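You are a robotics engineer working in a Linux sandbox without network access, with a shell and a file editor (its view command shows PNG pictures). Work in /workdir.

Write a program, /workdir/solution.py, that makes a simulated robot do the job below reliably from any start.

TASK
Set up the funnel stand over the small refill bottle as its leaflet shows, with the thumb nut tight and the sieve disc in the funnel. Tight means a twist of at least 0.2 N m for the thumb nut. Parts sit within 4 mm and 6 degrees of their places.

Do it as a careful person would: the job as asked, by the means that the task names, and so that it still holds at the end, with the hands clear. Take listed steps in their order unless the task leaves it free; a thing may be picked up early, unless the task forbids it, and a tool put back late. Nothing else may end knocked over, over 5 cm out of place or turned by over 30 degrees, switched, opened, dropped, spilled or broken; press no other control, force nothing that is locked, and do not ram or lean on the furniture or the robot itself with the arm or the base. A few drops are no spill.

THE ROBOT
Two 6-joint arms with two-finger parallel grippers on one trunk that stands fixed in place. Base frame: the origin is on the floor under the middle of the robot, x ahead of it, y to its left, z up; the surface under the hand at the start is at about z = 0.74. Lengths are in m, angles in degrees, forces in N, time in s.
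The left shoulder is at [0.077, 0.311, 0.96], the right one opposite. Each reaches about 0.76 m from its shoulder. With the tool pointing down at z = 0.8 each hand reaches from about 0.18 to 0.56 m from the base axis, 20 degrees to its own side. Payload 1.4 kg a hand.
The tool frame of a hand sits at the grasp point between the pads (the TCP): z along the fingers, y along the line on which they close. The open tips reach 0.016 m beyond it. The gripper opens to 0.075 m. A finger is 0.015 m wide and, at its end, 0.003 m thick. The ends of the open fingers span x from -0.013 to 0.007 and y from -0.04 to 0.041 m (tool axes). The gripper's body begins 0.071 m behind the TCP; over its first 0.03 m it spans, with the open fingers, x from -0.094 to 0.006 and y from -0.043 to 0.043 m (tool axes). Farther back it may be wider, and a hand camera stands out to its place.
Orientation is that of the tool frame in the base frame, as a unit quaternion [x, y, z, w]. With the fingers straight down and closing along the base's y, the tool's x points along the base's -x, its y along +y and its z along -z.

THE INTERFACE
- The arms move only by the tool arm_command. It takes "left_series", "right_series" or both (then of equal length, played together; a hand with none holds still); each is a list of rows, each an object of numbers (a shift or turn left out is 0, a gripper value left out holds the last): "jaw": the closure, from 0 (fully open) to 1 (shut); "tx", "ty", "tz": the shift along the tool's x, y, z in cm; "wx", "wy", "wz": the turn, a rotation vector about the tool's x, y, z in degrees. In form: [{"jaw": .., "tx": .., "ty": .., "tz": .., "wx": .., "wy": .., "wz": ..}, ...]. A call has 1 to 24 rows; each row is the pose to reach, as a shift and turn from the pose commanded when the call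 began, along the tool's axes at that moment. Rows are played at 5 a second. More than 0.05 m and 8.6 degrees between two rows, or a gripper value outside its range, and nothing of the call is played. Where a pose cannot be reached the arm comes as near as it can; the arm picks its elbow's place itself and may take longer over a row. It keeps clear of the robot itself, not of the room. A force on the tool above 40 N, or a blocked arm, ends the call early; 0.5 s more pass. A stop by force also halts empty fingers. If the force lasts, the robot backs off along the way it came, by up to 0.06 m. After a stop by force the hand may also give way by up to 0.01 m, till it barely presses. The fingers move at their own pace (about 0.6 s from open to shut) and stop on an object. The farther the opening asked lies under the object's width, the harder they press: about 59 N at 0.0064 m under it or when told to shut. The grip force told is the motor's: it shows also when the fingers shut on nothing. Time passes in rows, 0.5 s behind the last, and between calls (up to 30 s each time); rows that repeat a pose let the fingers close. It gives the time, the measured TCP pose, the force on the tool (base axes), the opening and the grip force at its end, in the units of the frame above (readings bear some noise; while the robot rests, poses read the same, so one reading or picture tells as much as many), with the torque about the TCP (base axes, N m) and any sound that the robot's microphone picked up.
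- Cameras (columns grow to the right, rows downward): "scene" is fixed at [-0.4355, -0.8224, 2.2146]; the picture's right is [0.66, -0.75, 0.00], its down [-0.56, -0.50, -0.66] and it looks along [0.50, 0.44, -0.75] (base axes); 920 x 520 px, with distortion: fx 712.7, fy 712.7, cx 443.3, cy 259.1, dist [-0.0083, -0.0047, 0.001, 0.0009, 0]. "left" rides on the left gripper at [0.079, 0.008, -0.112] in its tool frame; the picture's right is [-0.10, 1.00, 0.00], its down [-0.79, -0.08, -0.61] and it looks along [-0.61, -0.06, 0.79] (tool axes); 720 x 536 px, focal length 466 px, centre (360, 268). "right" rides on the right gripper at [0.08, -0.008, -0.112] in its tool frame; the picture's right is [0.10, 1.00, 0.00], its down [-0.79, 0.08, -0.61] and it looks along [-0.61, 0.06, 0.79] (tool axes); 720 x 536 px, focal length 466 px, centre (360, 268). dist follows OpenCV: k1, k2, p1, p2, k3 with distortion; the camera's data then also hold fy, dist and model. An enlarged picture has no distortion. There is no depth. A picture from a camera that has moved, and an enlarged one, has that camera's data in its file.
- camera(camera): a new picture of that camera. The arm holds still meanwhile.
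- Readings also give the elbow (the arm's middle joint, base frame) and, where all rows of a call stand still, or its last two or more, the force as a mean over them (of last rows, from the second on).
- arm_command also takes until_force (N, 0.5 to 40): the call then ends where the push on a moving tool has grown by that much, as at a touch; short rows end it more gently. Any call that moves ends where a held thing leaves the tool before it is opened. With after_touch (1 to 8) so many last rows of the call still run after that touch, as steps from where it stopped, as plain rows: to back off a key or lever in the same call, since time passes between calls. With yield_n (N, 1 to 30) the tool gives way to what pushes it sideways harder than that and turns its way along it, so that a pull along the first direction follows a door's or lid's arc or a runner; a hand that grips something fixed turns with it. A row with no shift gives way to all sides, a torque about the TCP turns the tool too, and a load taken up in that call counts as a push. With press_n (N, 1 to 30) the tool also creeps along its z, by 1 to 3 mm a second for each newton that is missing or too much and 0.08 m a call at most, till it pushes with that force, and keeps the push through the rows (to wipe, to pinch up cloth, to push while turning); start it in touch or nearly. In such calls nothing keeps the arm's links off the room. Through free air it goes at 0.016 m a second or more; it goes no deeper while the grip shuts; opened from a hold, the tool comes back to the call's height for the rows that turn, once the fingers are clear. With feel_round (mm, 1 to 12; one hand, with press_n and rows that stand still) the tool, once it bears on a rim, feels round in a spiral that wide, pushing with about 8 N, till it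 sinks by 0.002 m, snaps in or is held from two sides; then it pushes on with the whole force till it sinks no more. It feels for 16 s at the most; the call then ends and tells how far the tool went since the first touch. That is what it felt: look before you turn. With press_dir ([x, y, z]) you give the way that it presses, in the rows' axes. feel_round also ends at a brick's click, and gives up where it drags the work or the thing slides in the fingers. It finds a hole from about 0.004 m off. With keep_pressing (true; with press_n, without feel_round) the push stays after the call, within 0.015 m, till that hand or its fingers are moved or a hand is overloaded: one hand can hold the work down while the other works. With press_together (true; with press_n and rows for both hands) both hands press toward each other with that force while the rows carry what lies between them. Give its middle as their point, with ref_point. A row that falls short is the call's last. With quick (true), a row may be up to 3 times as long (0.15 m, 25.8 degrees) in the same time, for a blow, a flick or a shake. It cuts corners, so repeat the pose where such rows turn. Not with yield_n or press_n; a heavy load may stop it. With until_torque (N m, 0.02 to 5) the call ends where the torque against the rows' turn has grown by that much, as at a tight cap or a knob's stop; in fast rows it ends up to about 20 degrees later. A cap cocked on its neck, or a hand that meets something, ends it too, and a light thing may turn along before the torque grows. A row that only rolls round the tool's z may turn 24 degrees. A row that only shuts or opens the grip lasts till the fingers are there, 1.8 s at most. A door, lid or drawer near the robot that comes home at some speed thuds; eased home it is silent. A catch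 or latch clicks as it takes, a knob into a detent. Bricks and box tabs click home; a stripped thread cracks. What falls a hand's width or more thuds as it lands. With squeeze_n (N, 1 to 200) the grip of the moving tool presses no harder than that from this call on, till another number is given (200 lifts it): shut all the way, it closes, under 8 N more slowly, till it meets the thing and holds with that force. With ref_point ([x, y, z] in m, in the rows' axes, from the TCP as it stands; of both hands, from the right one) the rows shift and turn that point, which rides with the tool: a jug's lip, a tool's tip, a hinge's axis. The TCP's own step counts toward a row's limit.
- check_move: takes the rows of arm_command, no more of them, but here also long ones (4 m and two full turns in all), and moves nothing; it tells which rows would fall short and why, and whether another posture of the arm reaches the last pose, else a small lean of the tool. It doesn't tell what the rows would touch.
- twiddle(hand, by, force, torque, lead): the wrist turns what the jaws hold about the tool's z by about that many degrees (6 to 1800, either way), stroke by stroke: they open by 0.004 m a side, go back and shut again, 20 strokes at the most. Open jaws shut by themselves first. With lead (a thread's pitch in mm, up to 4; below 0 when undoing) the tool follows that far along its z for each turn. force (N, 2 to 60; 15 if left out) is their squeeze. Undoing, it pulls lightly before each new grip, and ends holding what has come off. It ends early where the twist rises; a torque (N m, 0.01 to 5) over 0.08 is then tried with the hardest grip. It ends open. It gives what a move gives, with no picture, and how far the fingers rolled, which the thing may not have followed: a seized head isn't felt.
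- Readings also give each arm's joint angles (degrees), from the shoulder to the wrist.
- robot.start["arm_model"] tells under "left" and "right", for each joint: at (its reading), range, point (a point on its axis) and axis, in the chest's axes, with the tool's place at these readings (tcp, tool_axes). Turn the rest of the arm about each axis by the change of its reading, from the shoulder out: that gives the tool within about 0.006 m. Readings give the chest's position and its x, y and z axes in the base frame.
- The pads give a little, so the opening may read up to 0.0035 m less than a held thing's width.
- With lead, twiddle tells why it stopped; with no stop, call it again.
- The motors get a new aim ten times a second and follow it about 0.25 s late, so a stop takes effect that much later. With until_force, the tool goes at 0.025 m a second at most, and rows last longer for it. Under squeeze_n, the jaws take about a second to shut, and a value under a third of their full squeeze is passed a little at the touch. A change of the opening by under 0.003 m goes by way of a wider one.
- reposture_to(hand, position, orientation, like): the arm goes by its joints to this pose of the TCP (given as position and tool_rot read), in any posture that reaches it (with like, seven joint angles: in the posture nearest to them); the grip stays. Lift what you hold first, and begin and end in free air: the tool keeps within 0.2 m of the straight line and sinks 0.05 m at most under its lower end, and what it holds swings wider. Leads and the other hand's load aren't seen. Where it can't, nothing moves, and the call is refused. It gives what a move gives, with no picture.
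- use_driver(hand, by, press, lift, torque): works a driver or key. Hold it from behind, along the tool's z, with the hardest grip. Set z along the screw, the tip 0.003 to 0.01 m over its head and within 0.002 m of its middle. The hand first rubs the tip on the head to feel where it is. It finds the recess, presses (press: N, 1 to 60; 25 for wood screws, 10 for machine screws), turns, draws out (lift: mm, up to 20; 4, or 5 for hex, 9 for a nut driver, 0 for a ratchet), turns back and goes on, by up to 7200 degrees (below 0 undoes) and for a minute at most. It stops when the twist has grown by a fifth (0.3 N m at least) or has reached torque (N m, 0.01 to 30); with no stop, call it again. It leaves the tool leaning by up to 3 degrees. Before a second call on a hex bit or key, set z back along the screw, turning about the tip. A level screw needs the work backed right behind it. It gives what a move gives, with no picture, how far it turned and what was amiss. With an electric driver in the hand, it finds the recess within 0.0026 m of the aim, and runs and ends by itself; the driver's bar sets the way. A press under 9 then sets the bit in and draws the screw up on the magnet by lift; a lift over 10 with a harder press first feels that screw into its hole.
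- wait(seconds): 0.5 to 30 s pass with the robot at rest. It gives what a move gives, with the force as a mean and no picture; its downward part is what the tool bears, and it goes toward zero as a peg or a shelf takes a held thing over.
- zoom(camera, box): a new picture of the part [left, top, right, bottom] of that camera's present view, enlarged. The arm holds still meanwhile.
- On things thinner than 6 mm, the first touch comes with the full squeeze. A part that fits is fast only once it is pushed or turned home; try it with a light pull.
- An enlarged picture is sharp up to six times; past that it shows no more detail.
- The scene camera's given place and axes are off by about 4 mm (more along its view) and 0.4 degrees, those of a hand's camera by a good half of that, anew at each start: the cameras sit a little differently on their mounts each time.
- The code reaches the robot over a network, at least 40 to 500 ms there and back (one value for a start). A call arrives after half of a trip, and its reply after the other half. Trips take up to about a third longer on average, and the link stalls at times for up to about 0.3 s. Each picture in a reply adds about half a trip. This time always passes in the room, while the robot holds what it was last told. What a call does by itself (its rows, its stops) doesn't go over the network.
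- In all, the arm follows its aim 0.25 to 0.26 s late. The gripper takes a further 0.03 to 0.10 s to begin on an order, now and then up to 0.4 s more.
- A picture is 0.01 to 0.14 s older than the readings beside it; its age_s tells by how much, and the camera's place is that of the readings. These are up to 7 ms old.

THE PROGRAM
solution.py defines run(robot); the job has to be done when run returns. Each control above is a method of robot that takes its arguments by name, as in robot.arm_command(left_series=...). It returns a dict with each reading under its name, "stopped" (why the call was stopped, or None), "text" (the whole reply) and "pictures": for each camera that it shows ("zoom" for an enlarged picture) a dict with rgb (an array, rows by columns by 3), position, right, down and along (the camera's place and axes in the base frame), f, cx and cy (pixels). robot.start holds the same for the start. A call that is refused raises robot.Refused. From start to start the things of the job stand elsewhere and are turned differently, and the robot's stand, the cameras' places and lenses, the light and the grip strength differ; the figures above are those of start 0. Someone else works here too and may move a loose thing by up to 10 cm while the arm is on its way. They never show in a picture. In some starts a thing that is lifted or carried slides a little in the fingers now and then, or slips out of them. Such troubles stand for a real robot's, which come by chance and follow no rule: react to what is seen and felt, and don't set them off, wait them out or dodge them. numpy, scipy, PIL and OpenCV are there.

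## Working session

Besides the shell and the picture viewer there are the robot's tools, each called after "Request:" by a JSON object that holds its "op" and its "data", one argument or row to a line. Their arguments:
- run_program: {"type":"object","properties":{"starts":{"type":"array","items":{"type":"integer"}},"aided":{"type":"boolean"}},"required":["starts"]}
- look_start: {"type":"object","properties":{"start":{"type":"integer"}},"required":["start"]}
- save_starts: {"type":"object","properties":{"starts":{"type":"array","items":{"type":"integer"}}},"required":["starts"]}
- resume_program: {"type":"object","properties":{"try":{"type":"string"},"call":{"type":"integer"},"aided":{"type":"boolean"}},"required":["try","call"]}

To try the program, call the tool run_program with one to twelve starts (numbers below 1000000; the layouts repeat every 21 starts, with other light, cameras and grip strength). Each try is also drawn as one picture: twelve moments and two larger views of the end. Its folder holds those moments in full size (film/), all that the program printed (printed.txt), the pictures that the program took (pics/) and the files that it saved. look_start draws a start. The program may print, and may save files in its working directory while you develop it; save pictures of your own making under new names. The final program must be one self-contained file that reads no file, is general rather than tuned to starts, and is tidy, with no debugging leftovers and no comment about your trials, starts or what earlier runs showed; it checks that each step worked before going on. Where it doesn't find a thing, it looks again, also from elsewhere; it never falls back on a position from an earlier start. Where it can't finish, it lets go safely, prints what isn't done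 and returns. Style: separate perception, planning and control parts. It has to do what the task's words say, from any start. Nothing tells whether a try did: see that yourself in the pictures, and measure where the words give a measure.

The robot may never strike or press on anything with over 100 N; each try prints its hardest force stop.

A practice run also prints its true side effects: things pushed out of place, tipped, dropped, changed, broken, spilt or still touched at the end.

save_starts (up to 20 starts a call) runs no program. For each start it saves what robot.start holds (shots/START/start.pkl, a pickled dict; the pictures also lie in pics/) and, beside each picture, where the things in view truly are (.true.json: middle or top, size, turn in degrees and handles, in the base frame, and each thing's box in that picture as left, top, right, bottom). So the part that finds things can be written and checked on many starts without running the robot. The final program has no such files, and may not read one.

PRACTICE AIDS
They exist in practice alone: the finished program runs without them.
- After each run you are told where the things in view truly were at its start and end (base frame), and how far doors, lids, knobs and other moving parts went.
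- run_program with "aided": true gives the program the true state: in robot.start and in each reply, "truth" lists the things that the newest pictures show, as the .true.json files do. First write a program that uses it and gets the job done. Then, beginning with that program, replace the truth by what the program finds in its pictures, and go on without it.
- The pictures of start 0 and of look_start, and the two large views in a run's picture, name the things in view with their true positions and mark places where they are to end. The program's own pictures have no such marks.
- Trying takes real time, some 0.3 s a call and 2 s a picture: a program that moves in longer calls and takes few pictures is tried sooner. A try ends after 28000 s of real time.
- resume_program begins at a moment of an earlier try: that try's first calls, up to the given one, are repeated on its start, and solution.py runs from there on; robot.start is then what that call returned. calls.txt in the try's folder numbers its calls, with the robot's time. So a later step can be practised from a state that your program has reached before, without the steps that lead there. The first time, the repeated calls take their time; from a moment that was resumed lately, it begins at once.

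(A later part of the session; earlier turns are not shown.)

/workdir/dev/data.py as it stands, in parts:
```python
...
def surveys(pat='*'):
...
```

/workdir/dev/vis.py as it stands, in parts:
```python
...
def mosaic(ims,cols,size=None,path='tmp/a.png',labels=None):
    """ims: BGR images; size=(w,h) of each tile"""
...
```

```bash
cd /workdir; cat dev/src/50_planning.py dev/src/60_control.py dev/src/65_cell.py
```

```text
# ======================================================================================
# Planning: free space, routes and places to look from
# ======================================================================================

class Obstacle:
    def __init__(self, bulk, frame=pose(), padding=0.0):
        self.bulk, self.back, self.padding = np.array(bulk, float) * MM, inv(frame), padding

    def distance(self, points):
        x, y, z = np.moveaxis(points @ self.back[:3, :3].T + self.back[:3, 3], -1, 0)
        nearest = np.inf
        for middle, bottom, top, half_x, half_y, corner in self.bulk:
            flat = beyond(abs(x - middle) - half_x + corner, abs(y) - half_y + corner) - corner
            nearest = np.minimum(nearest, beyond(flat, np.maximum(bottom - z, z - top)))
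        return nearest - self.padding


def beyond(a, b):
    """Signed distance from a corner, given those from its two sides."""
    return np.sqrt(np.maximum(a, 0) ** 2 + np.maximum(b, 0) ** 2) + np.minimum(np.maximum(a, b), 0)


def rod(start, end, radius_mm):
    axis = unit(end - start)
    swing = unit(np.cross(Z, axis) + 1e-9 * X) * angle_between(Z, axis)
    return Obstacle([drum(radius_mm, -radius_mm, norm(end - start) / MM + radius_mm)], pose(start, turn(swing)))


SURROUNDINGS = [
    Obstacle([brick(2000, 2000, 0, TABLE / MM)]),
    Obstacle([brick(130, 440, 790, 860, 30), drum(90, 0, 790), drum(60, 860, 1600, -40)]),
    Obstacle([drum(45, 860, 1000)], pose(shoulder("left") * [1, 1, 0])),
    Obstacle([drum(45, 860, 1000)], pose(shoulder("right") * [1, 1, 0])),
    Obstacle([brick(2000, 500, 0, 2000)], pose([0, 1.08, 0])),
    Obstacle([brick(2000, 500, 0, 2000)], pose([0, -1.26, 0])),
]


def hand_balls(width):
    """Balls that cover the hand: centre, radius, and the gap that is comfortable around each."""
    balls = []
    for z, back, thick in ((16, -6, 3), (8, -11, 3.5), (-2, -18, 5), (-16, -27, 7), (-33, -45, 15), (-48, -94, 30)):
        xs = np.linspace(back, 7, 2 + (7 - back) // 22)
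        for x, y, sign in itertools.product(xs, (0, thick) if thick > 4 else (thick,), (1, -1)):
            balls.append([x, sign * (width / MM / 2 + y), z, 0, 1 + (16 - z) / 10])
    balls += [[x, y, -75, 17, 10] for x in (-80, -56, -32, -8) for y in (-36, -12, 12, 36)]
    balls += [[-44, 0, z, 38, 15] for z in (-110, -145, -180)]
    balls += [[86, 0, -124, 21, 12], [50, 0, -125, 13, 12], [15, 0, -125, 13, 12]]
    return np.array(balls) * MM


def part_balls(part):
    """Points on the surface of a part, in the form of hand_balls."""
    points = []
    for x, bottom, top, half_x, half_y, corner in part.bulk:
        rim = np.array([[1, 1], [1, 0], [1, -1], [0, -1], [-1, -1], [-1, 0], [-1, 1], [0, 1]], float)
        rim = (unit(rim) if corner else rim) * [half_x, half_y] + [x, 0]
        points += [[*xy, z, 0, 3] for xy in rim for z in np.linspace(bottom, top, 2 + int(top - bottom) // 40)]
    return np.array(points) * MM


def effort(joints, others):
    """About how far the arm sweeps between postures, in metres."""
    return norm((joints - others) * [0.45, 0.45, 0.35, 0.2, 0.2, 0.12], axis=-1)


class Space:
    """The room that one arm has, with its fingers this far open and perhaps a part in them."""

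    def __init__(self, rig, side, obstacles, width=OPEN, load=None):
        self.rig, self.side, self.obstacles = rig, side, obstacles
        balls = hand_balls(width)
        if load:
            held = part_balls(load[0])
            balls = np.vstack([balls, np.c_[carry(load[1], held[:, :3]), held[:, 3:]]])
        self.centres = balls[:, :3]
        self.radii = np.r_[balls[:, 3], 0.048, np.full(9, 0.045)]
        self.comfort = np.r_[balls[:, 4], np.full(10, 0.02)]

    def gaps(self, joints):
        """The distance of each ball of the arm from the nearest obstacle."""
        points, axes, tool = self.rig.links(self.side, joints)
        shares = np.linspace(0, 1, 7)[:, None]
        arm = [points[..., 4:5, :] + 0.07 * axes[..., 4:5, :], (points[..., 3:4, :] + points[..., 4:5, :]) / 2,
               points[..., 2:3, :] * shares + points[..., 3:4, :] * (1 - shares),
               0.75 * points[..., 2:3, :] + 0.25 * points[..., 1:2, :]]
        centres = np.concatenate([carry(tool, self.centres), *arm], -2)
        return np.min([obstacle.distance(centres) for obstacle in self.obstacles], 0) - self.radii

    def strain(self, tools):
        """How tight each pose is for joints and room: 0 is easy, infinite is not possible."""
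        joints = self.rig.joints(self.side, tools).reshape(-1, 6)
        margin, strain = joint_margin(joints), np.full(len(joints), np.inf)
        able = margin > 1.5 * DEG
        if able.any():
            room = (self.gaps(joints[able]) / self.comfort).min(-1)
            strain[able] = np.where(room > 0, 3 * np.maximum(1 - room, 0) ** 2, np.inf)
            strain[able] += 2 * np.maximum(1 - margin[able] / (18 * DEG), 0) ** 2
        return strain.reshape(tools.shape[:-2])

    def route(self, start, goal, wanted=0.025):
        """Tool poses that lead from start to goal, well clear of everything; None if there are none."""
        rng = np.random.default_rng(0)
        stops = [start, goal] + [shifted(end, height * Z - inward * unit((end[:3, 3] - shoulder(self.side)) * [1, 1, 0]))
                                 for end in (start, goal)
                                 for height, inward in ((0.04, 0), (0.09, 0.01), (0.16, 0.04), (0.07, 0.07), (0.25, 0.08))]
        for _ in range(24):
            between = nudged(start, gap(goal, start) * rng.uniform())
            between[:3, 3] = [*(between[:2, 3] + rng.normal([-0.05, 0], 0.08)), rng.uniform(0.9, 1.2)]
            stops.append(between)
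        stops = np.array(stops)
        joints = self.rig.joints(self.side, stops)
        if joint_margin(joints[1]) < 0:
            return None
        near_ends = self.gaps(joints[:2]) - 0.002

        def clear(postures):
            travel = norm(self.rig.links(self.side, postures)[2][:, None, :3, 3] - stops[:2, :3, 3], axis=-1)
            needed = np.minimum(wanted, (near_ends.min(-1) + 0.25 * travel).min(-1))
            return self.gaps(postures).min(-1) > needed

        usable = clear(joints) & (joint_margin(joints) > 3 * DEG)
        lengths = effort(joints[:, None], joints)
        between = [i for i in np.flatnonzero(usable) if i > 1]
        options = [(0, *via, 1) for count in range(3) for via in itertools.permutations(between, count)]
        options.sort(key=lambda way: lengths[way[:-1], way[1:]].sum() + 0.05 * len(way))
        legs = {}
        for way in options:
            for a, b in zip(way, way[1:]):
                if (a, b) not in legs:
                    postures = np.linspace(joints[a], joints[b], 2 + int(lengths[a, b] / 0.02))[1:]
                    legs[a, b] = postures if clear(postures).all() else None
                if legs[a, b] is None:
                    break
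            else:
                postures = np.vstack([np.vstack([legs[leg], legs[leg][-1]]) for leg in zip(way, way[1:])])
                return self.rig.links(self.side, postures)[2]
        return None


HAND_BULK = [brick(10, 42, -15, 16, -3), brick(30, 55, -45, -15, -22), brick(52, 70, -90, -45, -44),
             drum(34, -205, -90, -44), brick(60, 20, -142, -108, 42)]


def arm_obstacles(rig, side, tool):
    points, axes, _ = rig.links(side, rig.joints(side, tool))
    return [Obstacle(HAND_BULK, tool, 0.01), rod(points[1], points[2], 55), rod(points[2], points[3], 55),
            rod(points[3], points[4], 50), rod(points[4], points[4] + 0.06 * axes[4], 55)]


def aimed(rig, side, target, distances, rotations):
    """Tool poses with these rotations that have the target in the clear part of the camera's picture."""
    lens = rig.lens(side)
    sight = lens[:3, :3] @ unit(Z - 0.29 * Y)
    offsets = lens[:3, 3] + np.multiply.outer(distances, sight)
    return pose(target - np.einsum("rij,dj->dri", rotations, offsets), rotations).reshape(-1, 4, 4)


def in_sight(eyes, target, obstacles, spare=0.05):
    """Whether the lines from the eyes to the target are free, but for the last stretch."""
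    lengths = norm(eyes - target, axis=-1)[:, None, None]
    points = target + unit(eyes - target)[:, None] * (spare + (lengths - spare) * np.linspace(0, 1, 24)[:, None])
    return np.min([obstacle.distance(points) for obstacle in obstacles], 0).min(-1) > 0.008


LOOKING_TURNS = np.array([tool_turn(yaw * DEG, lean * DEG) @ turn(roll * DEG * X)
                          for yaw in range(-180, 180, 20) for lean in (-40, -20, 0, 20, 40, 60) for roll in (-25, 0, 25)])
RESTING_JOINTS = {side: np.array([25 * sign, -12, 98, 72, 0, 0]) * DEG for side, sign in SIDES.items()}
WORK_AREA = np.array([[x, y, TABLE] for x in np.arange(0.19, 0.74, 0.04) for y in np.arange(-0.68, 0.5, 0.04)])


def vantages(space, targets, distances):
    """Reachable tool poses with a free sight of one of the targets, and their strain."""
    tools = np.vstack([aimed(space.rig, space.side, target, distances, LOOKING_TURNS) for target in targets])
    strain = space.strain(tools)
    return tools[strain < 2], strain[strain < 2]


def coverage(lenses, points):
    """How well each of many hand cameras would show each point: 0 to 1."""
    x, y, z = np.moveaxis(carry(inv(lenses), points), -1, 0)
    sight = lenses[:, None, :3, 3] - points
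    distance = norm(sight, axis=-1)
    inside = (abs(x) < 0.68 * z) & (y > -0.5 * z) & (y < -0.06 * z)
    return inside * np.minimum(1, sight[..., 2] / distance / 0.7) * np.minimum(1, 0.5 / distance)


# ======================================================================================
# Planning: how to take a part so that it can also be put where it belongs
# ======================================================================================

BACK_OFF = pose([0, 0, -0.06])
LEANS = np.arange(-180, 180, 7.5) * DEG


@dataclass
class Transfer:
    side: str
    grip: Grip
    hold: np.ndarray        # the tool's pose in the part's frame
    start: np.ndarray       # the part's pose, turned as it is to be taken
    goal: np.ndarray        # the part's pose, turned as it is to be put down
    cost: float


def holds(grip):
    """Tool poses in a part's frame that put the pads on this grip."""
    rotations = np.concatenate([tool_turn(yaw * DEG, LEANS) for yaw in grip.yaws])
    return pose((np.array(grip.point) - grip.depth * rotations[..., 2]) * MM, rotations)


def handling_strain(space, frames, grasps, rise):
    """The strain of each grasp on a part at each of its frames, with coming, going and lifting."""
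    tools = frames @ grasps[:, None]
    strain = space.strain(tools)
    for variant in (tools @ BACK_OFF, shifted(tools, rise * Z)):
        able = np.isfinite(strain)
        if able.any():
            strain[able] = np.maximum(strain[able], 0.6 * space.strain(variant[able]))
    return strain + 0.15 * ((np.arcsin(tools[..., 2, 0].clip(-1, 1)) + 20 * DEG) / (20 * DEG)) ** 2


def plan_transfer(rig, part, start, goal, obstacles, rises, sides=SIDES):
    """The easiest way for one hand to move a part from start to goal; None if there is none."""
    best = None
    starts, goals = start @ part.twins(), goal @ part.twins()
    for side, grip in itertools.product(sides, part.grips):
        grasps = holds(grip)
        taking, putting = (
            handling_strain(Space(rig, side, obstacles + [Obstacle(part.bulk, frames[0])], grip.opening * MM),
                            frames, grasps, rise)
            for frames, rise in zip((starts, goals), rises))
        sweep = effort(*(joints_for(side, frames @ grasps[:, None])[index]
                         for frames, index in ((starts, np.s_[:, :, None]), (goals, np.s_[:, None]))))
        costs = taking[:, :, None] + putting[:, None] + 0.5 * sweep + grip.cost
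        g, s, e = np.unravel_index(costs.argmin(), costs.shape)
        if costs[g, s, e] < (best.cost if best else np.inf):
            best = Transfer(side, grip, grasps[g], starts[s], goals[e], costs[g, s, e])
    return best


# ======================================================================================
# Control: moving an arm to true poses
# ======================================================================================

def read_tool(reply, side):
    return pose(reply[side + "_position"], Rotation.from_quat(reply[side + "_tool_rot"]).as_matrix())


@dataclass
class Load:
    part: Part
    grip: Grip
    frame: np.ndarray       # the part's pose in the tool's frame


class Arm:
    """One arm. Rows count from the last commanded pose, so that is tracked, as is its lead over the tool."""

    def __init__(self, robot, rig, side):
        self.robot, self.rig, self.side = robot, rig, side
        self.note(robot.start)
        self.command, self.lead = self.reading, np.zeros(6)
        self.load = None

    def note(self, reply):
        side = self.side
        self.reading = read_tool(reply, side)
        self.width, self.torque = reply[side + "_grip_width"], np.array(reply[side + "_wrist_torque"])

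    @property
    def tool(self):
        return self.rig.true_tool(self.side, self.reading)

    @property
    def held(self):
        """The pose of the part in the hand."""
        return self.tool @ self.load.frame

    def commands_for(self, tools, push):
        """Commands for true poses, allowing for friction; push is a force for the held part's foot to exert."""
        joints = self.rig.joints(self.side, np.asarray(tools))
        moves = np.diff(joints, axis=0, prepend=joints_for(self.side, self.reading)[None]) / (0.15 * DEG)
        drags = list(itertools.accumulate(moves, lambda drag, move: np.clip(drag + move, -1, 1), initial=0))
        offsets = FRICTION * drags[1:]
        if push is not None:
            points, axes, reading = chain(self.side, joints)
            foot = (reading @ self.load.frame)[:, None, :3, 3]
            offsets += dot(np.cross(axes, foot - points), np.reshape(push, (-1, 1, 3))) / STIFFNESS
        return [nudged(reading, self.lead) for reading in chain(self.side, joints + offsets)[2]]

    def rows(self, commands):
        steps = (gap(inv(self.command) @ command, pose()) for command in commands)
        return [dict(zip(("tx", "ty", "tz", "wx", "wy", "wz"), np.r_[step[:3] * 100, step[3:] / DEG].tolist()))
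                for step in steps]

    def send(self, commands, width=None, **options):
        """Play up to 24 commanded poses. Returns why the arm stopped early, or None."""
        rows = self.rows(commands)
        if width is not None:
            rows[0]["jaw"] = float(np.clip(1 - width / OPEN, 0, 1))
        try:
            reply = self.robot.arm_command(**{self.side + "_series": rows}, **options)
        except self.robot.Refused as refusal:
            raise Setback(f"the {self.side} arm refused a move ({refusal})")
        self.note(reply)
        stopped = reply["stopped"] or ("out of reach" if "out of reach" in reply["text"] else None)
        self.command = self.reading if stopped else commands[-1]
        return stopped

    def follow(self, tools, width=None, push=None, **options):
        """Go through true poses. Returns why the arm stopped early, or None."""
        commands, last = [], self.command
        for command in self.commands_for(tools, push):
            commands.extend(straight(last, command, 0.04, 8.4 * DEG))
            last = command
        for first in range(0, len(commands), 24):
            stopped = self.send(commands[first:first + 24], width, **options)
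            if stopped:
                return stopped
        return None

    def miss(self, goal):
        """From the tool to a goal, measured at the foot of what it holds."""
        held = self.load.frame if self.load else pose()
        return gap(goal @ held, self.tool @ held)

    def learn(self, goal, gain=0.6):
        """Add to the command's lead what the tool, in free air, is off its goal."""
        limit = np.r_[[0.025] * 3, [3 * DEG] * 3]
        self.lead = np.clip(self.lead + gain * gap(goal, self.tool), -limit, limit)

    def travel(self, tools, width=None):
        """Go through free air."""
        stopped = self.follow(tools, width)
        miss = gap(tools[-1], self.tool)
        if stopped or norm(miss[:3]) > 0.025 or norm(miss[3:]) > 4 * DEG:
            self.command, self.lead = self.reading, np.zeros(6)
            raise Setback(f"the {self.side} arm did not get through ({stopped or 'it fell short'})")
        self.learn(tools[-1])

    def line(self, goal, step=0.015):
        self.travel(straight(self.tool, goal, step))

    def settle(self, goal, within=1.2 * MM, tries=5):
        """Work against sag and friction until the tool is at its goal."""
        for _ in range(tries):
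            if norm(self.miss(goal)[:3]) < within:
                break
            self.travel([goal])

    def grip(self, width, squeeze=200):
        return self.send([self.command] * 3, width, squeeze_n=squeeze)


# ======================================================================================
# The workplace: arms, cameras and what is known to stand where
# ======================================================================================

def other(side):
    return "right" if side == "left" else "left"


class Workplace:
    def __init__(self, robot):
        self.robot = robot
        self.first_views = {name: View(name, picture) for name, picture in robot.start["pictures"].items()}
        self.rig = Rig({side: read_tool(robot.start, side) for side in SIDES}, self.first_views)
        self.arms = {side: Arm(robot, self.rig, side) for side in SIDES}
        self.marks, self.mounted = {}, []
        self.unknown = [Obstacle([brick(1000, 1000, 0, 945, 1170)]), Obstacle([brick(500, 1000, 0, 1010, 1130)])]

    @property
    def things(self):
        """The pose of each thing that is on the table or on the stand."""
        return {**{part: mark.frame for part, mark in self.marks.items()}, **{part: self.seat(part) for part in self.mounted}}

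    def seat(self, part):
        return self.marks[BASE].frame @ pose([part.seat[0] * MM, 0, part.seat[1] * MM])

    def placed(self, view):
        view.frame = self.rig.true_camera(view.camera, view.told)
        view.screens = [(hand_shape(arm.width), arm.tool) for arm in self.arms.values()]
        return view

    def view(self, camera):
        return self.placed(View(camera, self.robot.camera(camera=camera)["pictures"][camera]))

    def zoom(self, camera, point, size):
        """An enlarged view of about size metres around a point; None if that is out of the picture."""
        whole = self.first_views[camera]
        whole.frame = (self.arms[camera].tool @ self.rig.lens(camera) if camera in SIDES
                       else self.rig.true_camera(camera, whole.told))
        middle = whole.pixels(point)
        if (middle < 0).any() or (middle > whole.size).any():
            return None
        half = whole.size * np.clip(size * whole.scale(point) / whole.size[1], 1 / 6, 1) / 2
        middle = np.clip(middle, half, whole.size - half)
        box = np.r_[middle - half, middle + half].astype(int).tolist()
        return self.placed(View(camera, self.robot.zoom(camera=camera, box=box)["pictures"]["zoom"]))

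    def screens(self, *but):
        return [(part.shape, frame) for part, frame in self.things.items() if part not in but]

    def obstacles(self, *but):
        things = [Obstacle(part.bulk, frame) for part, frame in self.things.items() if part not in but]
        return SURROUNDINGS + self.unknown + things

    def space(self, side, width=None):
        arm, partner = self.arms[side], self.arms[other(side)]
        obstacles = self.obstacles() + arm_obstacles(self.rig, partner.side, partner.tool)
        return Space(self.rig, side, obstacles, arm.width if width is None else width, arm.load)

    def go(self, side, tool, width=None):
        arm = self.arms[side]
        space = self.space(side, max(arm.width, width or 0))
        for wanted in (0.03, 0.015, 0.006):
            route = space.route(arm.tool, tool, wanted)
            if route is not None:
                return arm.travel(route, width)
        raise Setback(f"no free way for the {side} arm")

    def rest(self, side):
        resting = self.rig.links(side, RESTING_JOINTS[side])[2]
        if norm(gap(resting, self.arms[side].tool)[:3]) > 0.03:
            self.go(side, resting)

    def watch(self, side, point):
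        """Bring this hand's camera to where it sees a point across the other hand's line of sight."""
        partner = self.arms[other(side)]
        space = self.space(side)
        space.obstacles += [Obstacle([drum(130, -60, 150)], pose(partner.tool[:3, 3]))]
        tools, strain = vantages(space, [point], [0.3, 0.38, 0.46, 0.54])
        eyes = (tools @ self.rig.lens(side))[:, :3, 3]
        blockers = self.obstacles() + [Obstacle(HAND_BULK, partner.tool)]
        free = in_sight(eyes, point, blockers)
        across = np.sin(angle_between(eyes - point, (partner.tool @ self.rig.lens(partner.side))[:3, 3] - point))
        steep = unit(eyes - point)[:, 2]
        costs = strain + 4 * (1 - across) + 4 * (steep - 0.45) ** 2 + norm(eyes - point, axis=1) + 9 * ~free
        costs += 0.5 * effort(self.rig.joints(side, tools), self.rig.joints(side, self.arms[side].tool))
        for i in costs.argsort()[:5]:
            if free[i] and self.space(side).route(self.arms[side].tool, tools[i]) is not None:
                return self.go(side, tools[i])

    def gauge(self, side, receiver, cameras):
        """Where the held part is in relation to the part that is to receive it.

        Both are fitted in the same pictures, so that the cameras' errors cancel. Returns the
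        part's pose and the largest uncertainty of its place.
        """
        arm = self.arms[side]
        part, expected, home = arm.load[0], arm.tool @ arm.load[1], self.things[receiver]
        point = expected[:3, 3]
        total, pull = belief(4, 1.5), np.zeros(6)
        for camera in cameras:
            view = self.view(camera) if camera == side else self.zoom(camera, point, 0.15)
            if view is None:
                continue
            anchor = fit(receiver.shape, home, [view], belief(4, 0.5), self.screens(receiver) + [(part.shape, expected)], 0.008)
            drift = receiver.nearest(anchor.frame, home) @ inv(home)
            others = [(shape, drift @ frame) for shape, frame in self.screens()]
            held = fit(part.shape, drift @ expected, [view], belief(4, 1.5), others, 0.008)
            DEBUG("gauge", camera, view, receiver, anchor, part, held, gap(inv(drift) @ part.nearest(held.frame, expected), expected))
            if min(anchor.score, held.score) > 0.45 and min(anchor.share, held.share) > 0.1:
                anchored = seen_at(trust(receiver, view, anchor), home[:3, 3] - point) + belief(4, 0.5)
                information = loosened(trust(part, view, held), anchored)
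                total = total + information
                pull += information @ gap(inv(drift) @ part.nearest(held.frame, expected), expected)
        return nudged(expected, np.linalg.solve(total, pull)), np.sqrt(np.linalg.eigvalsh(inv(total)[:3, :3]).max())
```

```bash
cd /workdir; cat dev/aid.py dev/exp026.py dev/data.py dev/show.py dev/vis.py dev/build.sh dev/truthlib.py; cat dev/exp020.py dev/exp024.py
```

```text
import pickle,time,json,os
np.set_printoptions(precision=2,suppress=True,linewidth=200)
U=np.array([1e3,1e3,1e3,1/DEG,1/DEG,1/DEG])
KEY={'cup':CUP,'bottle':BOTTLE,'post':POST,'arm':RING_ARM,'funnel':FUNNEL,'disc':SIEVE,'nut':NUT,'base':BASE,'holder':HOLDER}
def truth_frames(items):
    out={}
    for t in items:
        p=KEY.get(t['name'].split()[-1])
        if p is None: continue
        T=pose([*t['centre'][:2],t['foot_top_z'][0]])@spin(t['yaw']*DEG)
        if p is RING_ARM: T=T@pose([-.058,0,0])
        if t['tilt']>170: T=T@pose([0,0,t['size'][2]],turn(np.pi*Y))
        out[p]=T
    return out
class Spy:
    def __init__(s,robot): s.r=robot;s.start=robot.start;s.Refused=robot.Refused;s.n=0;s.last=robot.start;s.truth={}
    def __getattr__(s,k):
        def f(**kw):
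            r=getattr(s.r,k)(**kw);s.n+=1;s.last=r
            for t in r.get('truth',[]): s.truth[t['name'].split()[-1]]=t
            odd=[l for l in r['text'].split('\n') if l.strip() and not l.startswith(('left_','right_','chest','time')) and 'allow a turn' not in l]
            if odd and k in('arm_command','wait','reposture_to'): print('   TEXT',s.n,odd)
            return r
        return f
    def tr(s,*names): return ' '.join(f"{n}:{s.truth[n]['centre']} y{s.truth[n]['yaw']} t{s.truth[n]['tilt']}" for n in names if n in s.truth)
NPIC=[0]
def draw(view,items,screens=(),tag=''):
    im=np.ascontiguousarray(view.rgb[:,:,::-1])
    for (sh,T),col in zip(items,[(0,255,0),(255,0,255),(255,255,0),(0,255,255)]*5):
        for p in Outline(sh,T,view,[s for s in screens if s[0] is not sh]).pixels: cv2.circle(im,(int(p[0]*8),int(p[1]*8)),7,col,-1,cv2.LINE_AA,3)
    NPIC[0]+=1;cv2.putText(im,tag,(3,18),0,0.6,(0,0,255),2);cv2.imwrite(f'd{NPIC[0]:03d}.jpg',im)
def aided_setup(w):
    W=layout_of(w.robot.start['truth']);rig=w.rig
    for s,a in w.arms.items():
        v=w.first_views[s];rig.use_fingers(s,v,fit(finger_edges(a.width),a.reading,[v],belief(3,.3),search=.006))
    for s in SIDES: w.rest(s)
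    m=Mark(BASE,W[BASE].copy())
    for s in SIDES:
        tools,strain=vantages(w.space(s,OPEN),[W[BASE][:3,3]+.02*Z],[.28,.36,.44]);q=rig.joints(s,tools)
        steep=coverage(tools@rig.lens(s),W[BASE][None,:3,3])[:,0];ok=(steep>.85)&(strain<1);tools,q=tools[ok],q[ok];far=np.full(len(q),9.)
        for k in range(5):
            i=far.argmax() if k else effort(q,rig.joints(s,w.arms[s].tool)).argmin()
            far=np.minimum(far,norm((q-q[i])*[2,1,1,1,1,.6],axis=1))
            w.go(s,tools[i],OPEN);v=w.view(s);B=m.frame
            f=fit(BASE.shape,B,[v],belief(30,6),search=.06 if k==0 else .02);f=fit(BASE.shape,f.frame,[v],belief(10,2))
            print('cal',s,round(f.score,2),gap(f.frame,B)*U)
            if f.score>.5: rig.add_sighting(m,v,f);rig.solve()
        w.rest(s)
    D=m.frame@inv(W[BASE]);w.marks={p:Mark(p,D@T) for p,T in W.items()};w.marks[BASE]=m;w.unknown=w.unknown[1:];print('gauge',gap(m.frame,W[BASE])*U)
import io
PARTS={p.name:p for p in KIT+(BASE,HOLDER)+((LEAFLET,) if 'LEAFLET' in globals() else ())}
class Pk(pickle.Pickler):
    def persistent_id(s,o):
        if isinstance(o,Part): return 'P'+o.name
        if isinstance(o,Spy): return 'R'
        if isinstance(o,type) and globals().get(o.__name__) is o and o.__module__==Part.__module__: return 'C'+o.__name__
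def save(w,name):
    with open(name+'.pkl','wb') as f: Pk(f).dump(w)
    print('SAVED',name,'call',w.robot.n)
def load(robot,path):
    class Un(pickle.Unpickler):
        def persistent_load(s,k): return robot if k=='R' else PARTS[k[1:]] if k[0]=='P' else globals()[k[1:]]
    w=Un(open(path,'rb')).load()
    if robot is not None and 'left_position' in robot.start:
        for a in w.arms.values(): a.note(robot.start)
    return w
def DEBUG(kind,*a):
    if kind=='gauge':
        cam,v,rec,an,part,held,e=a;draw(v,[(part.shape,held.frame),(rec.shape,an.frame)],[(part.shape,held.frame),(rec.shape,an.frame)],f'{cam} {part.name}')
        print(f'   gauge {cam} rec {an.score:.2f}/{an.share:.2f} held {held.score:.2f}/{held.share:.2f}',e*U)
def brief(r): return [l for l in r['text'].split('\n') if not l.startswith(('left_','right_','chest','time'))][:3]
def say(a,goal,tag=''):
    print(f'  {tag} miss',-a.miss(goal)*U,'lead',a.lead[:3]*1e3,'F',a.force,'M',a.torque,'w',round(a.width*1e3,1),a.squeeze)
REC={CUP:BASE,BOTTLE:CUP,POST:BASE,RING_ARM:POST,NUT:POST,FUNNEL:RING_ARM,SIEVE:FUNNEL}
def take(w,part,rise=.04,sides=SIDES,squeeze=40):
    t=plan_transfer(w.rig,part,w.things[part],w.seat(part),w.obstacles(part),(rise,.07 if part in(POST,FUNNEL) else .04),sides)
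    a=w.arms[t.side];w.rest(other(t.side));print(part.name,t.side,t.grip.point,round(np.arcsin(-(t.goal@t.hold)[2,0])/DEG),round(t.cost,2))
    w.go(t.side,t.start@t.hold@BACK_OFF,t.grip.opening*MM);v=w.view(t.side)
    f=fit(part.shape,t.start,[v],belief([10,10,2],[.4,.4,3]),w.screens(part),search=.015);draw(v,[(part.shape,f.frame)],tag='pre '+part.name)
    print(' seen',round(f.score,2),round(f.share,2),gap(f.frame,t.start)*U)
    S=part.nearest(f.frame,t.start);T=S@t.hold
    a.line(T@pose([0,0,-.02]));a.correct(T@pose([0,0,-.02]));a.line(T,.01);a.settle(T);say(a,T,'at')
    a.grip(0,squeeze);del w.marks[part]
    G=inv(a.tool)@S;G=shifted(G,-Y*carry(G,np.array(t.grip.point)*MM)[1])
    a.line(shifted(T,rise*Z));v=w.view(t.side)
    h=fit(part.shape,a.tool@G,[v],belief([2,.6,2],[.7,1.5,.7],a.tool[:3,:3]));draw(v,[(part.shape,h.frame)],tag='held '+part.name)
    G2=inv(a.tool)@part.nearest(h.frame,a.tool@G);print(' held',round(h.score,2),round(h.share,2),gap(G2,G)*U,a.width)
    a.load=(part,G);w.extra=dict(side=t.side,goal=t.goal,opening=t.grip.opening*MM);return a
def regauge(w,a,cams=None):
    part=a.load[0];P,sd=w.gauge(a.side,REC[part],cams or (a.side,other(a.side),'scene'))
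    print(' gauged',gap(P,a.tool@a.load[1])*U,'sd',round(sd*1e3,2),'| from seat',gap(P,w.extra['goal'])*U,w.robot.tr(part.name.split()[-1]));a.load=(part,inv(a.tool)@P)
def hover(w,height):
    a=w.arms[w.extra['side']];goal=w.extra['goal']
    T=shifted(goal,height*Z)@inv(a.load[1]);w.go(a.side,shifted(T,.012*Z));a.correct(shifted(T,.012*Z));a.line(T);w.watch(other(a.side),goal[:3,3]+(height-.005)*Z);regauge(w,a)
    return a,goal
def lower(w,a,goal,heights):
    name=a.load[0].name.split()[-1]
    for z in heights:
        T=shifted(goal,z*MM*Z)@inv(a.load[1]);a.line(T,.005);say(a,T,f'z={z}')
        if a.miss(T)[2]<-.004: return False
        lead=a.lead[2];a.correct(T,.7);a.lead[2]=lead
    return True
def release(w,a):
    part=a.load[0];a.follow([a.tool]);a.grip(w.extra['opening']);a.load=None;w.mounted.append(part);a.line(a.tool@BACK_OFF);goal=w.seat(part)
    v=w.view(a.side);f=fit(part.shape,goal,[v],belief(3,2),w.screens(part));draw(v,[(part.shape,f.frame)],w.screens(),'after '+part.name)
    print(' after',round(f.score,2),gap(part.nearest(f.frame,goal),goal)*U,w.robot.tr(part.name.split()[-1]))
def where(w,a,goal,tag=''):
    e=gap(a.held,goal);R=goal[:3,:3];print(f'  {tag}: foot',np.r_[R.T@e[:3],R.T@e[3:]]*U,'lead',a.lead[:3]*1e3,'F',a.force,w.robot.tr(a.load[0].name.split()[-1]))
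def put(a,frames,**k): return a.follow(np.asarray(frames)@inv(a.load[1]),**k)
def descend(w,a,frame,heights,goal):
    for z in heights:
        P=shifted(frame,z*MM*Z);put(a,straight(a.held,P,.006));where(w,a,goal,f'z{z}');a.correct(P@inv(a.load[1]),.6)
def snap(w,cam,point,tag=''):
    v=w.zoom(cam,point,.06)
    if v is not None: draw(v,[],tag=tag)
ENTRY={CUP:4,BOTTLE:15,POST:50,RING_ARM:28,NUT:16,FUNNEL:62.5,SIEVE:14.5}
def ring(n,step=1.3): return np.c_[np.cos(np.arange(n)*step),np.sin(np.arange(n)*step),np.zeros(n)]
def sink(w,a,goal,floor=0.,push=1.0):
    stuck=0
    for k in range(16):
        z=gap(a.held,goal)[2]/MM
        if z<floor+1.0 and k: return True
        n=10 if not stuck else 20
        zs=np.maximum(z-1.5*np.arange(1,n+1),max(floor-1,z-(15 if not stuck else 2)))
        r=(.6 if not stuck else .8+1.2*stuck)*np.sin(np.pi*np.arange(1,n+1)/n)**.5
        put(a,[shifted(goal,(zz*Z+rr*c)*MM) for zz,rr,c in zip(zs,r,ring(n))],push=-push*Z);where(w,a,goal,f'sink{stuck}')
        if z-gap(a.held,goal)[2]/MM<1: 
            stuck+=1
            if stuck>3: return False
        else: stuck=0
def corner(w,a,goal):
    mouth=shifted(goal,.05*Z);R=goal[:3,:3]
    out=unit((goal[:3,3]-shoulder(a.side))*[1,1,0])
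    corners=np.array([[1,1,0],[1,-1,0],[-1,1,0],[-1,-1,0]])@R.T;d=corners[(corners@out).argmax()]
    tip=mouth[:3,3]+.008*d;axis=unit(np.cross(Z,d))
    def at(tilt,inset,z): return shifted(pivoted(mouth,tip,axis*tilt*DEG),-inset*MM*d+z*MM*Z)
    descend(w,a,at(10,3,0),[16,12,8,5,2],goal)
    put(a,[at(10,3,z) for z in (0,-1,-2,-2,-2)],push=np.outer([.2,.4,.6,.8,1],-1.0*Z));where(w,a,goal,'down')
    put(a,[at(10,i,-2) for i in (2,1,0,0,-.3,0,-.3,0)],push=-1.0*Z+np.outer([0,0,0,.3,.6,1,1,1],.8*d));where(w,a,goal,'corner')
    put(a,[at(t,0,-2-(10-t)*.4) for t in (9,8,7,6,5,4,3,2,1,0,0)],push=-1.2*Z+.5*d);where(w,a,goal,'straight')
def mount(w,part,**k):
    take(w,part,**k);e=ENTRY[part];a,g=hover(w,(e+14)*MM)
    if part is POST: corner(w,a,g)
    else: descend(w,a,g,[e+10,e+7,e+4,e+2],g)
    ok=sink(w,a,g);print(' sunk',ok);regauge(w,a);release(w,a)
LOG=[]
_send=Arm.send
def send(self,commands,widths=None,**o):
    before=joints_for(self.side,self.reading);c0=joints_for(self.side,self.command)
    r=_send(self,commands,widths,**o)
    LOG.append(dict(side=self.side,before=before,c0=c0,cs=joints_for(self.side,np.array(commands)),q=joints_for(self.side,self.reading),load=self.load.part.name if self.load else None,stop=r,M=self.torque,t=self.robot.last['time'],tag=TAG[0]))
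    if len(LOG)%10==0: pickle.dump(LOG,open('log.pkl','wb'))
    return r
Arm.send=send;TAG=['']

def layout_of(truth):
    W=truth_frames(truth);L=[truth_frames(v.values()) for v in json.load(open('/workdir/layouts.json')).values()]
    best=min(L,key=lambda V:np.mean([norm(V[p][:3,3]-W[p][:3,3]) for p in W if p in V]));return {**best,**W}
def screw(w):
    take(w,NUT);a,g=hover(w,.03);descend(w,a,g,[26,23,20,18],g);sink(w,a,g,floor=8)
    th=np.arange(-180,181,5);w.rest(other(a.side))
    sp=Space(w.rig,a.side,w.obstacles(POST,RING_ARM),.04);st=sp.strain(g@spin(th*DEG)@inv(a.load[1]))
    hi=lo=0
    while st[th==hi+5][0]<.4 and hi<90: hi+=5
    while st[th==lo-5][0]<.4 and lo>-90: lo-=5
    print('range',hi,lo)
    z=gap(a.held,g)[2];at=lambda t,z:shifted(g,z*Z)@spin(t*DEG);now=0;total=0;TAG[0]='nut'
    for k in range(50):
        if k:
            put(a,[at(now,z)]);a.grip(.038,200)
            put(a,[at(t,z) for t in np.linspace(now,hi,int((hi-now)/8)+2)[1:]]);a.settle(at(hi,z)@inv(a.load[1]),.0015,3);a.grip(0,200);now=hi
        st=put(a,[at(t,z) for t in np.linspace(now,lo,int((now-lo)/7)+2)[1:]]+[at(lo,z)]*2,push=-1.0*Z,until_torque=.38)
        e=gap(a.held,g)*U;total+=now-e[5];z-=(now-e[5])/360*MM;now=e[5]
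        print(k,round(total),'end',e,'M',a.torque[2],round(a.width*1e3,1),st or '')
        if st: a.note(w.robot.wait(seconds=.5));print(a.torque)
        if a.torque[2]>.35: break
    w.extra['opening']=.042;release(w,a);TAG[0]=''
def run(robot):
    robot=Spy(robot);w=Workplace(robot);rig=w.rig;views=[];ex={}
    _tr=Arm.travel
    def tr(self,tools,width=None):
        _tr(self,tools,width);ex.setdefault(self.side,[]).append(np.r_[gap(tools[-1],self.tool)*U,self.lead*U])
    Arm.travel=tr
    def look(s):
        v=w.view(s);views.append((v.camera,v.told,v.focal,v.centre,v.rgb,{k:(a.reading,a.width) for k,a in w.arms.items()}));return v
    for s,a in w.arms.items():
        v=w.first_views[s];rig.use_fingers(s,v,fit(finger_edges(a.width),a.reading,[v],belief(3,.3),search=.006))
    for s in SIDES: w.rest(s)
    look('scene');seen=np.zeros(len(WORK_AREA))
    for s,g in SIDES.items():
        tools,strain=vantages(w.space(s),[[x,y*g,TABLE] for x in (.3,.5) for y in (0,.2,.42)],[.36,.46])
        cov=coverage(tools@rig.lens(s),WORK_AREA)*(WORK_AREA[:,1]*g>-0.1)
        for k in range(3):
            i=(np.maximum(cov-seen,0).sum(1)-10*strain-20*effort(rig.joints(s,tools),rig.joints(s,w.arms[s].tool))).argmax()
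            w.go(s,tools[i],0.);look(s);seen=np.maximum(seen,cov[i])
        w.rest(s)
    W=truth_frames(robot.truth.values());m=Mark(BASE,W[BASE].copy())
    for s in SIDES:
        tools,strain=vantages(w.space(s),[W[BASE][:3,3]+.02*Z],[.28,.36,.44]);q=rig.joints(s,tools)
        steep=coverage(tools@rig.lens(s),W[BASE][None,:3,3])[:,0];ok=(steep>.85)&(strain<1);tools,q=tools[ok],q[ok];far=np.full(len(q),9.);print(s,len(q))
        for k in range(4 if len(q) else 0):
            i=far.argmax() if k else effort(q,rig.joints(s,w.arms[s].tool)).argmin()
            far=np.minimum(far,norm((q-q[i])*[2,1,1,1,1,.6],axis=1))
            w.go(s,tools[i]);v=look(s);B=m.frame
            f=fit(BASE.shape,B,[v],belief(30,6),search=.06 if k==0 else .02);f=fit(BASE.shape,f.frame,[v],belief(10,2))
            if f.score>.5: rig.add_sighting(m,v,f);rig.solve()
            else: print('bad',f.score)
        w.rest(s)
    for s in SIDES: print(s,'miss rms',np.sqrt((np.array(ex[s])[:,:6]**2).mean(0)),'lead',np.array(ex[s])[:,6:9].mean(0))
    pickle.dump(dict(views=views,errors=rig.errors,mounts=rig.mounts,base=m.frame,truth=robot.truth,start={k:v for k,v in robot.start.items()},ex=ex),open('survey.pkl','wb'));pickle.dump(LOG,open('log.pkl','wb'))
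import sys,glob,pickle,json,time
sys.path.insert(0,'/workdir/dev')
from sol import *
from vis import *
exec(open('/workdir/dev/truthlib.py').read())
np.set_printoptions(precision=2,suppress=True,linewidth=200)
U=np.array([1e3,1e3,1e3,1/DEG,1/DEG,1/DEG])
def surveys(pat='*'):
    for f in sorted(glob.glob(f'/workdir/runs/02[6-8]_start{pat}/survey.pkl'),key=lambda f:int(f.split('start')[1].split('/')[0])):
        d=pickle.load(open(f,'rb'));st=d['start'];d['n']=int(f.split('start')[1].split('/')[0])
        rig=Rig({s:read_tool(st,s) for s in SIDES},{n:View(n,p) for n,p in st['pictures'].items()});rig.errors=d['errors'];d['rig']=rig
        vs=[]
        for cam,told,focal,centre,rgb,arms in d['views']:
            v=View(cam,dict(right=told[:3,0],down=told[:3,1],along=told[:3,2],position=told[:3,3],f=focal[0],fy=focal[1],cx=centre[0]+.5,cy=centre[1]+.5,rgb=rgb))
            v.frame=rig.true_camera(cam,told);v.screens=[(hand_shape(w),rig.true_tool(s,r)) for s,(r,w) in arms.items()];v.arms=arms;vs.append(v)
        d['vs']=vs;W=truth_frames(d['truth'].values());D=d['base']@inv(W[BASE]);d['D']=D;d['W']={p:D@T for p,T in W.items()}
        yield d
import sys,glob;sys.path.insert(0,'/workdir/dev')
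from vis import *
d=glob.glob(f'/workdir/runs/{sys.argv[1]}*')[0];fs=sorted(glob.glob(d+'/d*.jpg'))
if len(sys.argv)>2: fs=eval(f'fs[{sys.argv[2]}]') if ':' in sys.argv[2] else [fs[int(i)] for i in sys.argv[2].split(',')]
cols=2 if len(fs)<=4 else 3 if len(fs)<=9 else 4 if len(fs)<=12 else 5;w=1800//cols
mosaic([cv2.imread(f) for f in fs],cols,(min(w,800),int(min(w,800)*.7)),'/workdir/tmp/a.png');print(len(fs))
import cv2,numpy as np
def mosaic(ims,cols,size=None,path='tmp/a.png',labels=None):
    """ims: BGR images; size=(w,h) of each tile"""
    if size is None: size=ims[0].shape[1::-1]
    out=[]
    for i,im in enumerate(ims):
        s=min(size[0]/im.shape[1],size[1]/im.shape[0])
        im=cv2.resize(np.ascontiguousarray(im),(int(im.shape[1]*s),int(im.shape[0]*s)),interpolation=cv2.INTER_AREA if s<1 else cv2.INTER_LINEAR)
        t=np.zeros((size[1],size[0],3),np.uint8);t[:im.shape[0],:im.shape[1]]=im
        if labels: cv2.putText(t,str(labels[i]),(3,14),0,0.5,(0,255,255),1,cv2.LINE_AA)
        out.append(t)
    while len(out)%cols: out.append(np.zeros_like(out[0]))
    cv2.imwrite(path,np.vstack([np.hstack(out[i:i+cols]) for i in range(0,len(out),cols)]))
def sq(im):
    h,w=im.shape[:2];return im[:,w//2-h//2:w//2+h//2]
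def plot(series,title='',size=(400,330),diag=False):
    """series: list of (x,y)"""
    im=np.full((size[1],size[0],3),255,np.uint8)
    xs=np.concatenate([np.asarray(s[0],float) for s in series]);ys=np.concatenate([np.asarray(s[1],float) for s in series])
    x0,x1,y0,y1=xs.min(),xs.max(),ys.min(),ys.max()
    if diag: x0=y0=min(x0,y0);x1=y1=max(x1,y1)
    P=lambda x,y:(int(45+(x-x0)/(x1-x0+1e-9)*(size[0]-55)),int(size[1]-22-(y-y0)/(y1-y0+1e-9)*(size[1]-45)))
    for t in np.linspace(0,1,5):
        x=x0+t*(x1-x0);y=y0+t*(y1-y0)
        cv2.line(im,P(x,y0),P(x,y1),(220,220,220));cv2.line(im,P(x0,y),P(x1,y),(220,220,220))
        cv2.putText(im,f'{x:.3g}',(P(x,y0)[0]-15,size[1]-5),0,.4,(0,0,0));cv2.putText(im,f'{y:.3g}',(0,P(x0,y)[1]+4),0,.4,(0,0,0))
    if diag: cv2.line(im,P(x0,y0),P(x1,y1),(150,150,150))
    for (x,y),c in zip(series,[(200,0,0),(0,0,220),(0,150,0),(180,0,180),(0,160,200),(90,90,90)]*5):
        pts=[P(a,b) for a,b in zip(x,y)]
        for a,b in zip(pts,pts[1:]): cv2.line(im,a,b,c,1,cv2.LINE_AA)
        for a in pts: cv2.circle(im,a,2,c,-1)
        cv2.circle(im,pts[0],5,c,1)
    cv2.putText(im,title,(60,14),0,.5,(0,0,0));return im
#!/bin/bash
# usage: dev/build.sh [extra files...]  -> solution.py and dev/sol.py
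cd /workdir; cat dev/src/*.py > dev/sol.py; cat dev/sol.py "$@" > solution.py; python3 -m py_compile solution.py
import json
KEY={'cup':CUP,'bottle':BOTTLE,'post':POST,'arm':RING_ARM,'funnel':FUNNEL,'disc':SIEVE,'nut':NUT,'base':BASE,'holder':HOLDER}
def truth_frames(items):
    out={}
    for t in items:
        p=KEY.get(t['name'].split()[-1])
        if p is None: continue
        T=pose([*t['centre'][:2],t['foot_top_z'][0]])@spin(t['yaw']*DEG)
        if p is RING_ARM: T=T@pose([-.058,0,0])
        if t['tilt']>170: T=T@pose([0,0,t['size'][2]],turn(np.pi*Y))
        out[p]=T
    return out
def run(robot):
    robot=Spy(robot);w=Workplace(robot);aided_setup(w)
    mount(w,CUP);mount(w,BOTTLE);mount(w,POST,rise=.045,squeeze=200);save(w,'s3')
    mount(w,RING_ARM,squeeze=200);save(w,'s4')
    take(w,NUT);a,g=hover(w,.03);save(w,'s5')
def run(robot):
    robot=Spy(robot);w=load(robot,'/workdir/runs/021_start20/n1.pkl');a=w.arms['right'];g=w.extra['goal']
    z=gap(a.held,g)[2];hi,lo=60,-25
    at=lambda t,z:shifted(g,z*Z)@spin(t*DEG)
    now=-35;total=35;fine=False
    for k in range(36):
        put(a,[at(now,z)]);a.grip(.038,200)
        put(a,[at(t,z) for t in np.linspace(now,hi,13)[1:]]);a.settle(at(hi,z)@inv(a.load[1]),.0015,3);e0=gap(a.held,at(hi,z))*U
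        a.grip(0,200);e1=gap(a.held,at(hi,z))*U;m0=a.torque[2]
        if fine:
            for t in range(hi-5,lo-1,-5):
                put(a,[at(t,z)]*3,push=-1.0*Z);r=robot.last;w.view('left');tr=robot.truth
                e=gap(a.held,g)*U;print(t,e,'M',a.torque,round(a.width*1e3,1),'nut',tr['nut']['yaw'],'arm',tr['arm']['yaw'],tr['arm']['tilt'],'post',tr['post']['yaw'],[x for x in brief(r) if 'allow' not in x],r['stopped'] or '')
                if r['stopped'] or a.torque[2]>1.3: break
            if r['stopped'] or a.torque[2]>.5: break
        else: put(a,[at(t,z) for t in np.linspace(hi,lo,13)[1:]]+[at(lo,z)]*2,push=-1.0*Z)
        e=gap(a.held,g)*U;now=e[5];total+=hi-now;z-=(hi-now)/360*MM
        if k>20: w.view('left');fine=robot.truth['arm']['tilt']<=1
        print(k,round(total),'open',e0[:3],'shut',e1[:3],'end',e[:3],'M',m0,a.torque[2],round(a.width*1e3,1),robot.tr('nut','arm') if k>20 else '')
    put(a,[a.held]);a.grip(.04,200);w.view('left');print(robot.tr('nut','arm','post'))
```

View /workdir/start0/pics/000_scene.png

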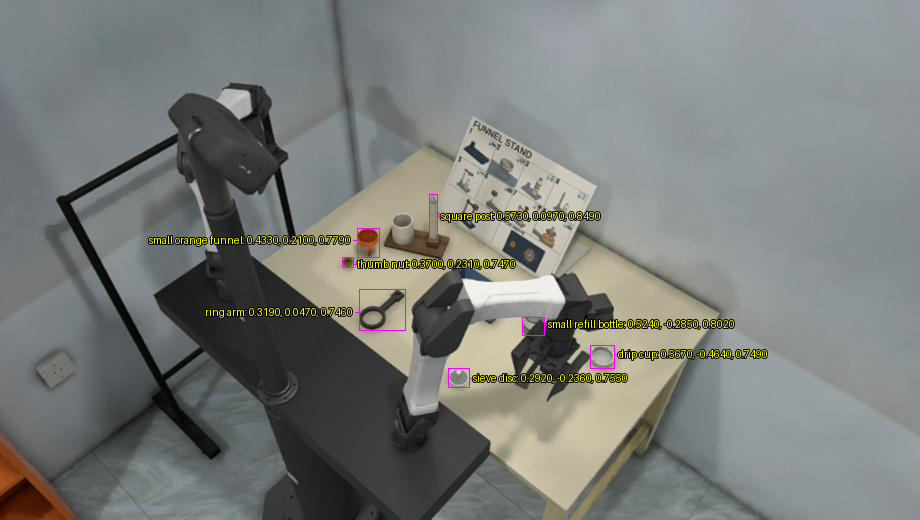

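```bash
cd /workdir; cat > tmp/t30.py <<'E'
import sys;sys.path.insert(0,'/workdir/dev')
from data import *
d=next(surveys('42'))
mosaic([v.rgb[:,:,::-1] for v in d['vs'][:9]],3,(640,476),'/workdir/tmp/a.png')
for k,t in d['truth'].items(): print(k,t)
E
python3 tmp/t30.py; ls runs | tail -30
```

```text
cup {'name': 'drip cup', 'centre': [0.567, -0.464, 0.749], 'size': [0.058, 0.058, 0.018], 'yaw': -38.0, 'tilt': 0, 'foot_top_z': [0.74, 0.758]}
bottle {'name': 'small refill bottle', 'centre': [0.524, -0.285, 0.802], 'size': [0.05, 0.05, 0.125], 'yaw': 33.0, 'tilt': 0, 'foot_top_z': [0.74, 0.865]}
post {'name': 'square post', 'centre': [0.573, 0.097, 0.849], 'size': [0.016, 0.016, 0.19], 'yaw': -66.0, 'tilt': 0, 'foot_top_z': [0.754, 0.944]}
arm {'name': 'ring arm', 'centre': [0.319, 0.047, 0.746], 'size': [0.142, 0.068, 0.012], 'yaw': -179.0, 'tilt': 0, 'foot_top_z': [0.74, 0.752]}
funnel {'name': 'small orange funnel', 'centre': [0.433, 0.21, 0.779], 'size': [0.058, 0.058, 0.079], 'yaw': -97.0, 'tilt': 0, 'foot_top_z': [0.74, 0.819]}
disc {'name': 'sieve disc', 'centre': [0.292, -0.236, 0.755], 'size': [0.05, 0.05, 0.03], 'yaw': -166.0, 'tilt': 0, 'foot_top_z': [0.74, 0.77]}
nut {'name': 'thumb nut', 'centre': [0.37, 0.231, 0.747], 'size': [0.027, 0.027, 0.014], 'yaw': -61.0, 'tilt': 0, 'foot_top_z': [0.74, 0.754]}
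base {'name': 'funnel stand base', 'centre': [0.52, -0.1, 0.774], 'size': [0.19, 0.11, 0.068], 'yaw': -90.0, 'tilt': 0, 'foot_top_z': [0.74, 0.808]}
holder {'name': 'funnel holder', 'centre': [0.553, 0.142, 0.78], 'size': [0.17, 0.08, 0.08], 'yaw': -66.0, 'tilt': 0, 'foot_top_z': [0.74, 0.82]}
leaflet {'name': 'funnel stand leaflet', 'centre': [0.772, -0.026, 0.873], 'size': [0.42, 0.193, 0.265], 'yaw': -92.0, 'tilt': 0, 'foot_top_z': [0.74, 1.005]}
012_start25
012_start9
013_start9
014_start20
015_start20
016_start20
017_start20
018_start20
019_start20
020_start20
021_start20
022_start20
023_start20
024_start20
025_start1
026_start45
026_start46
026_start48
026_start55
026_start58
026_start59
027_start42
027_start43
027_start44
027_start47
027_start49
027_start50
027_start51
027_start52
027_start53
```

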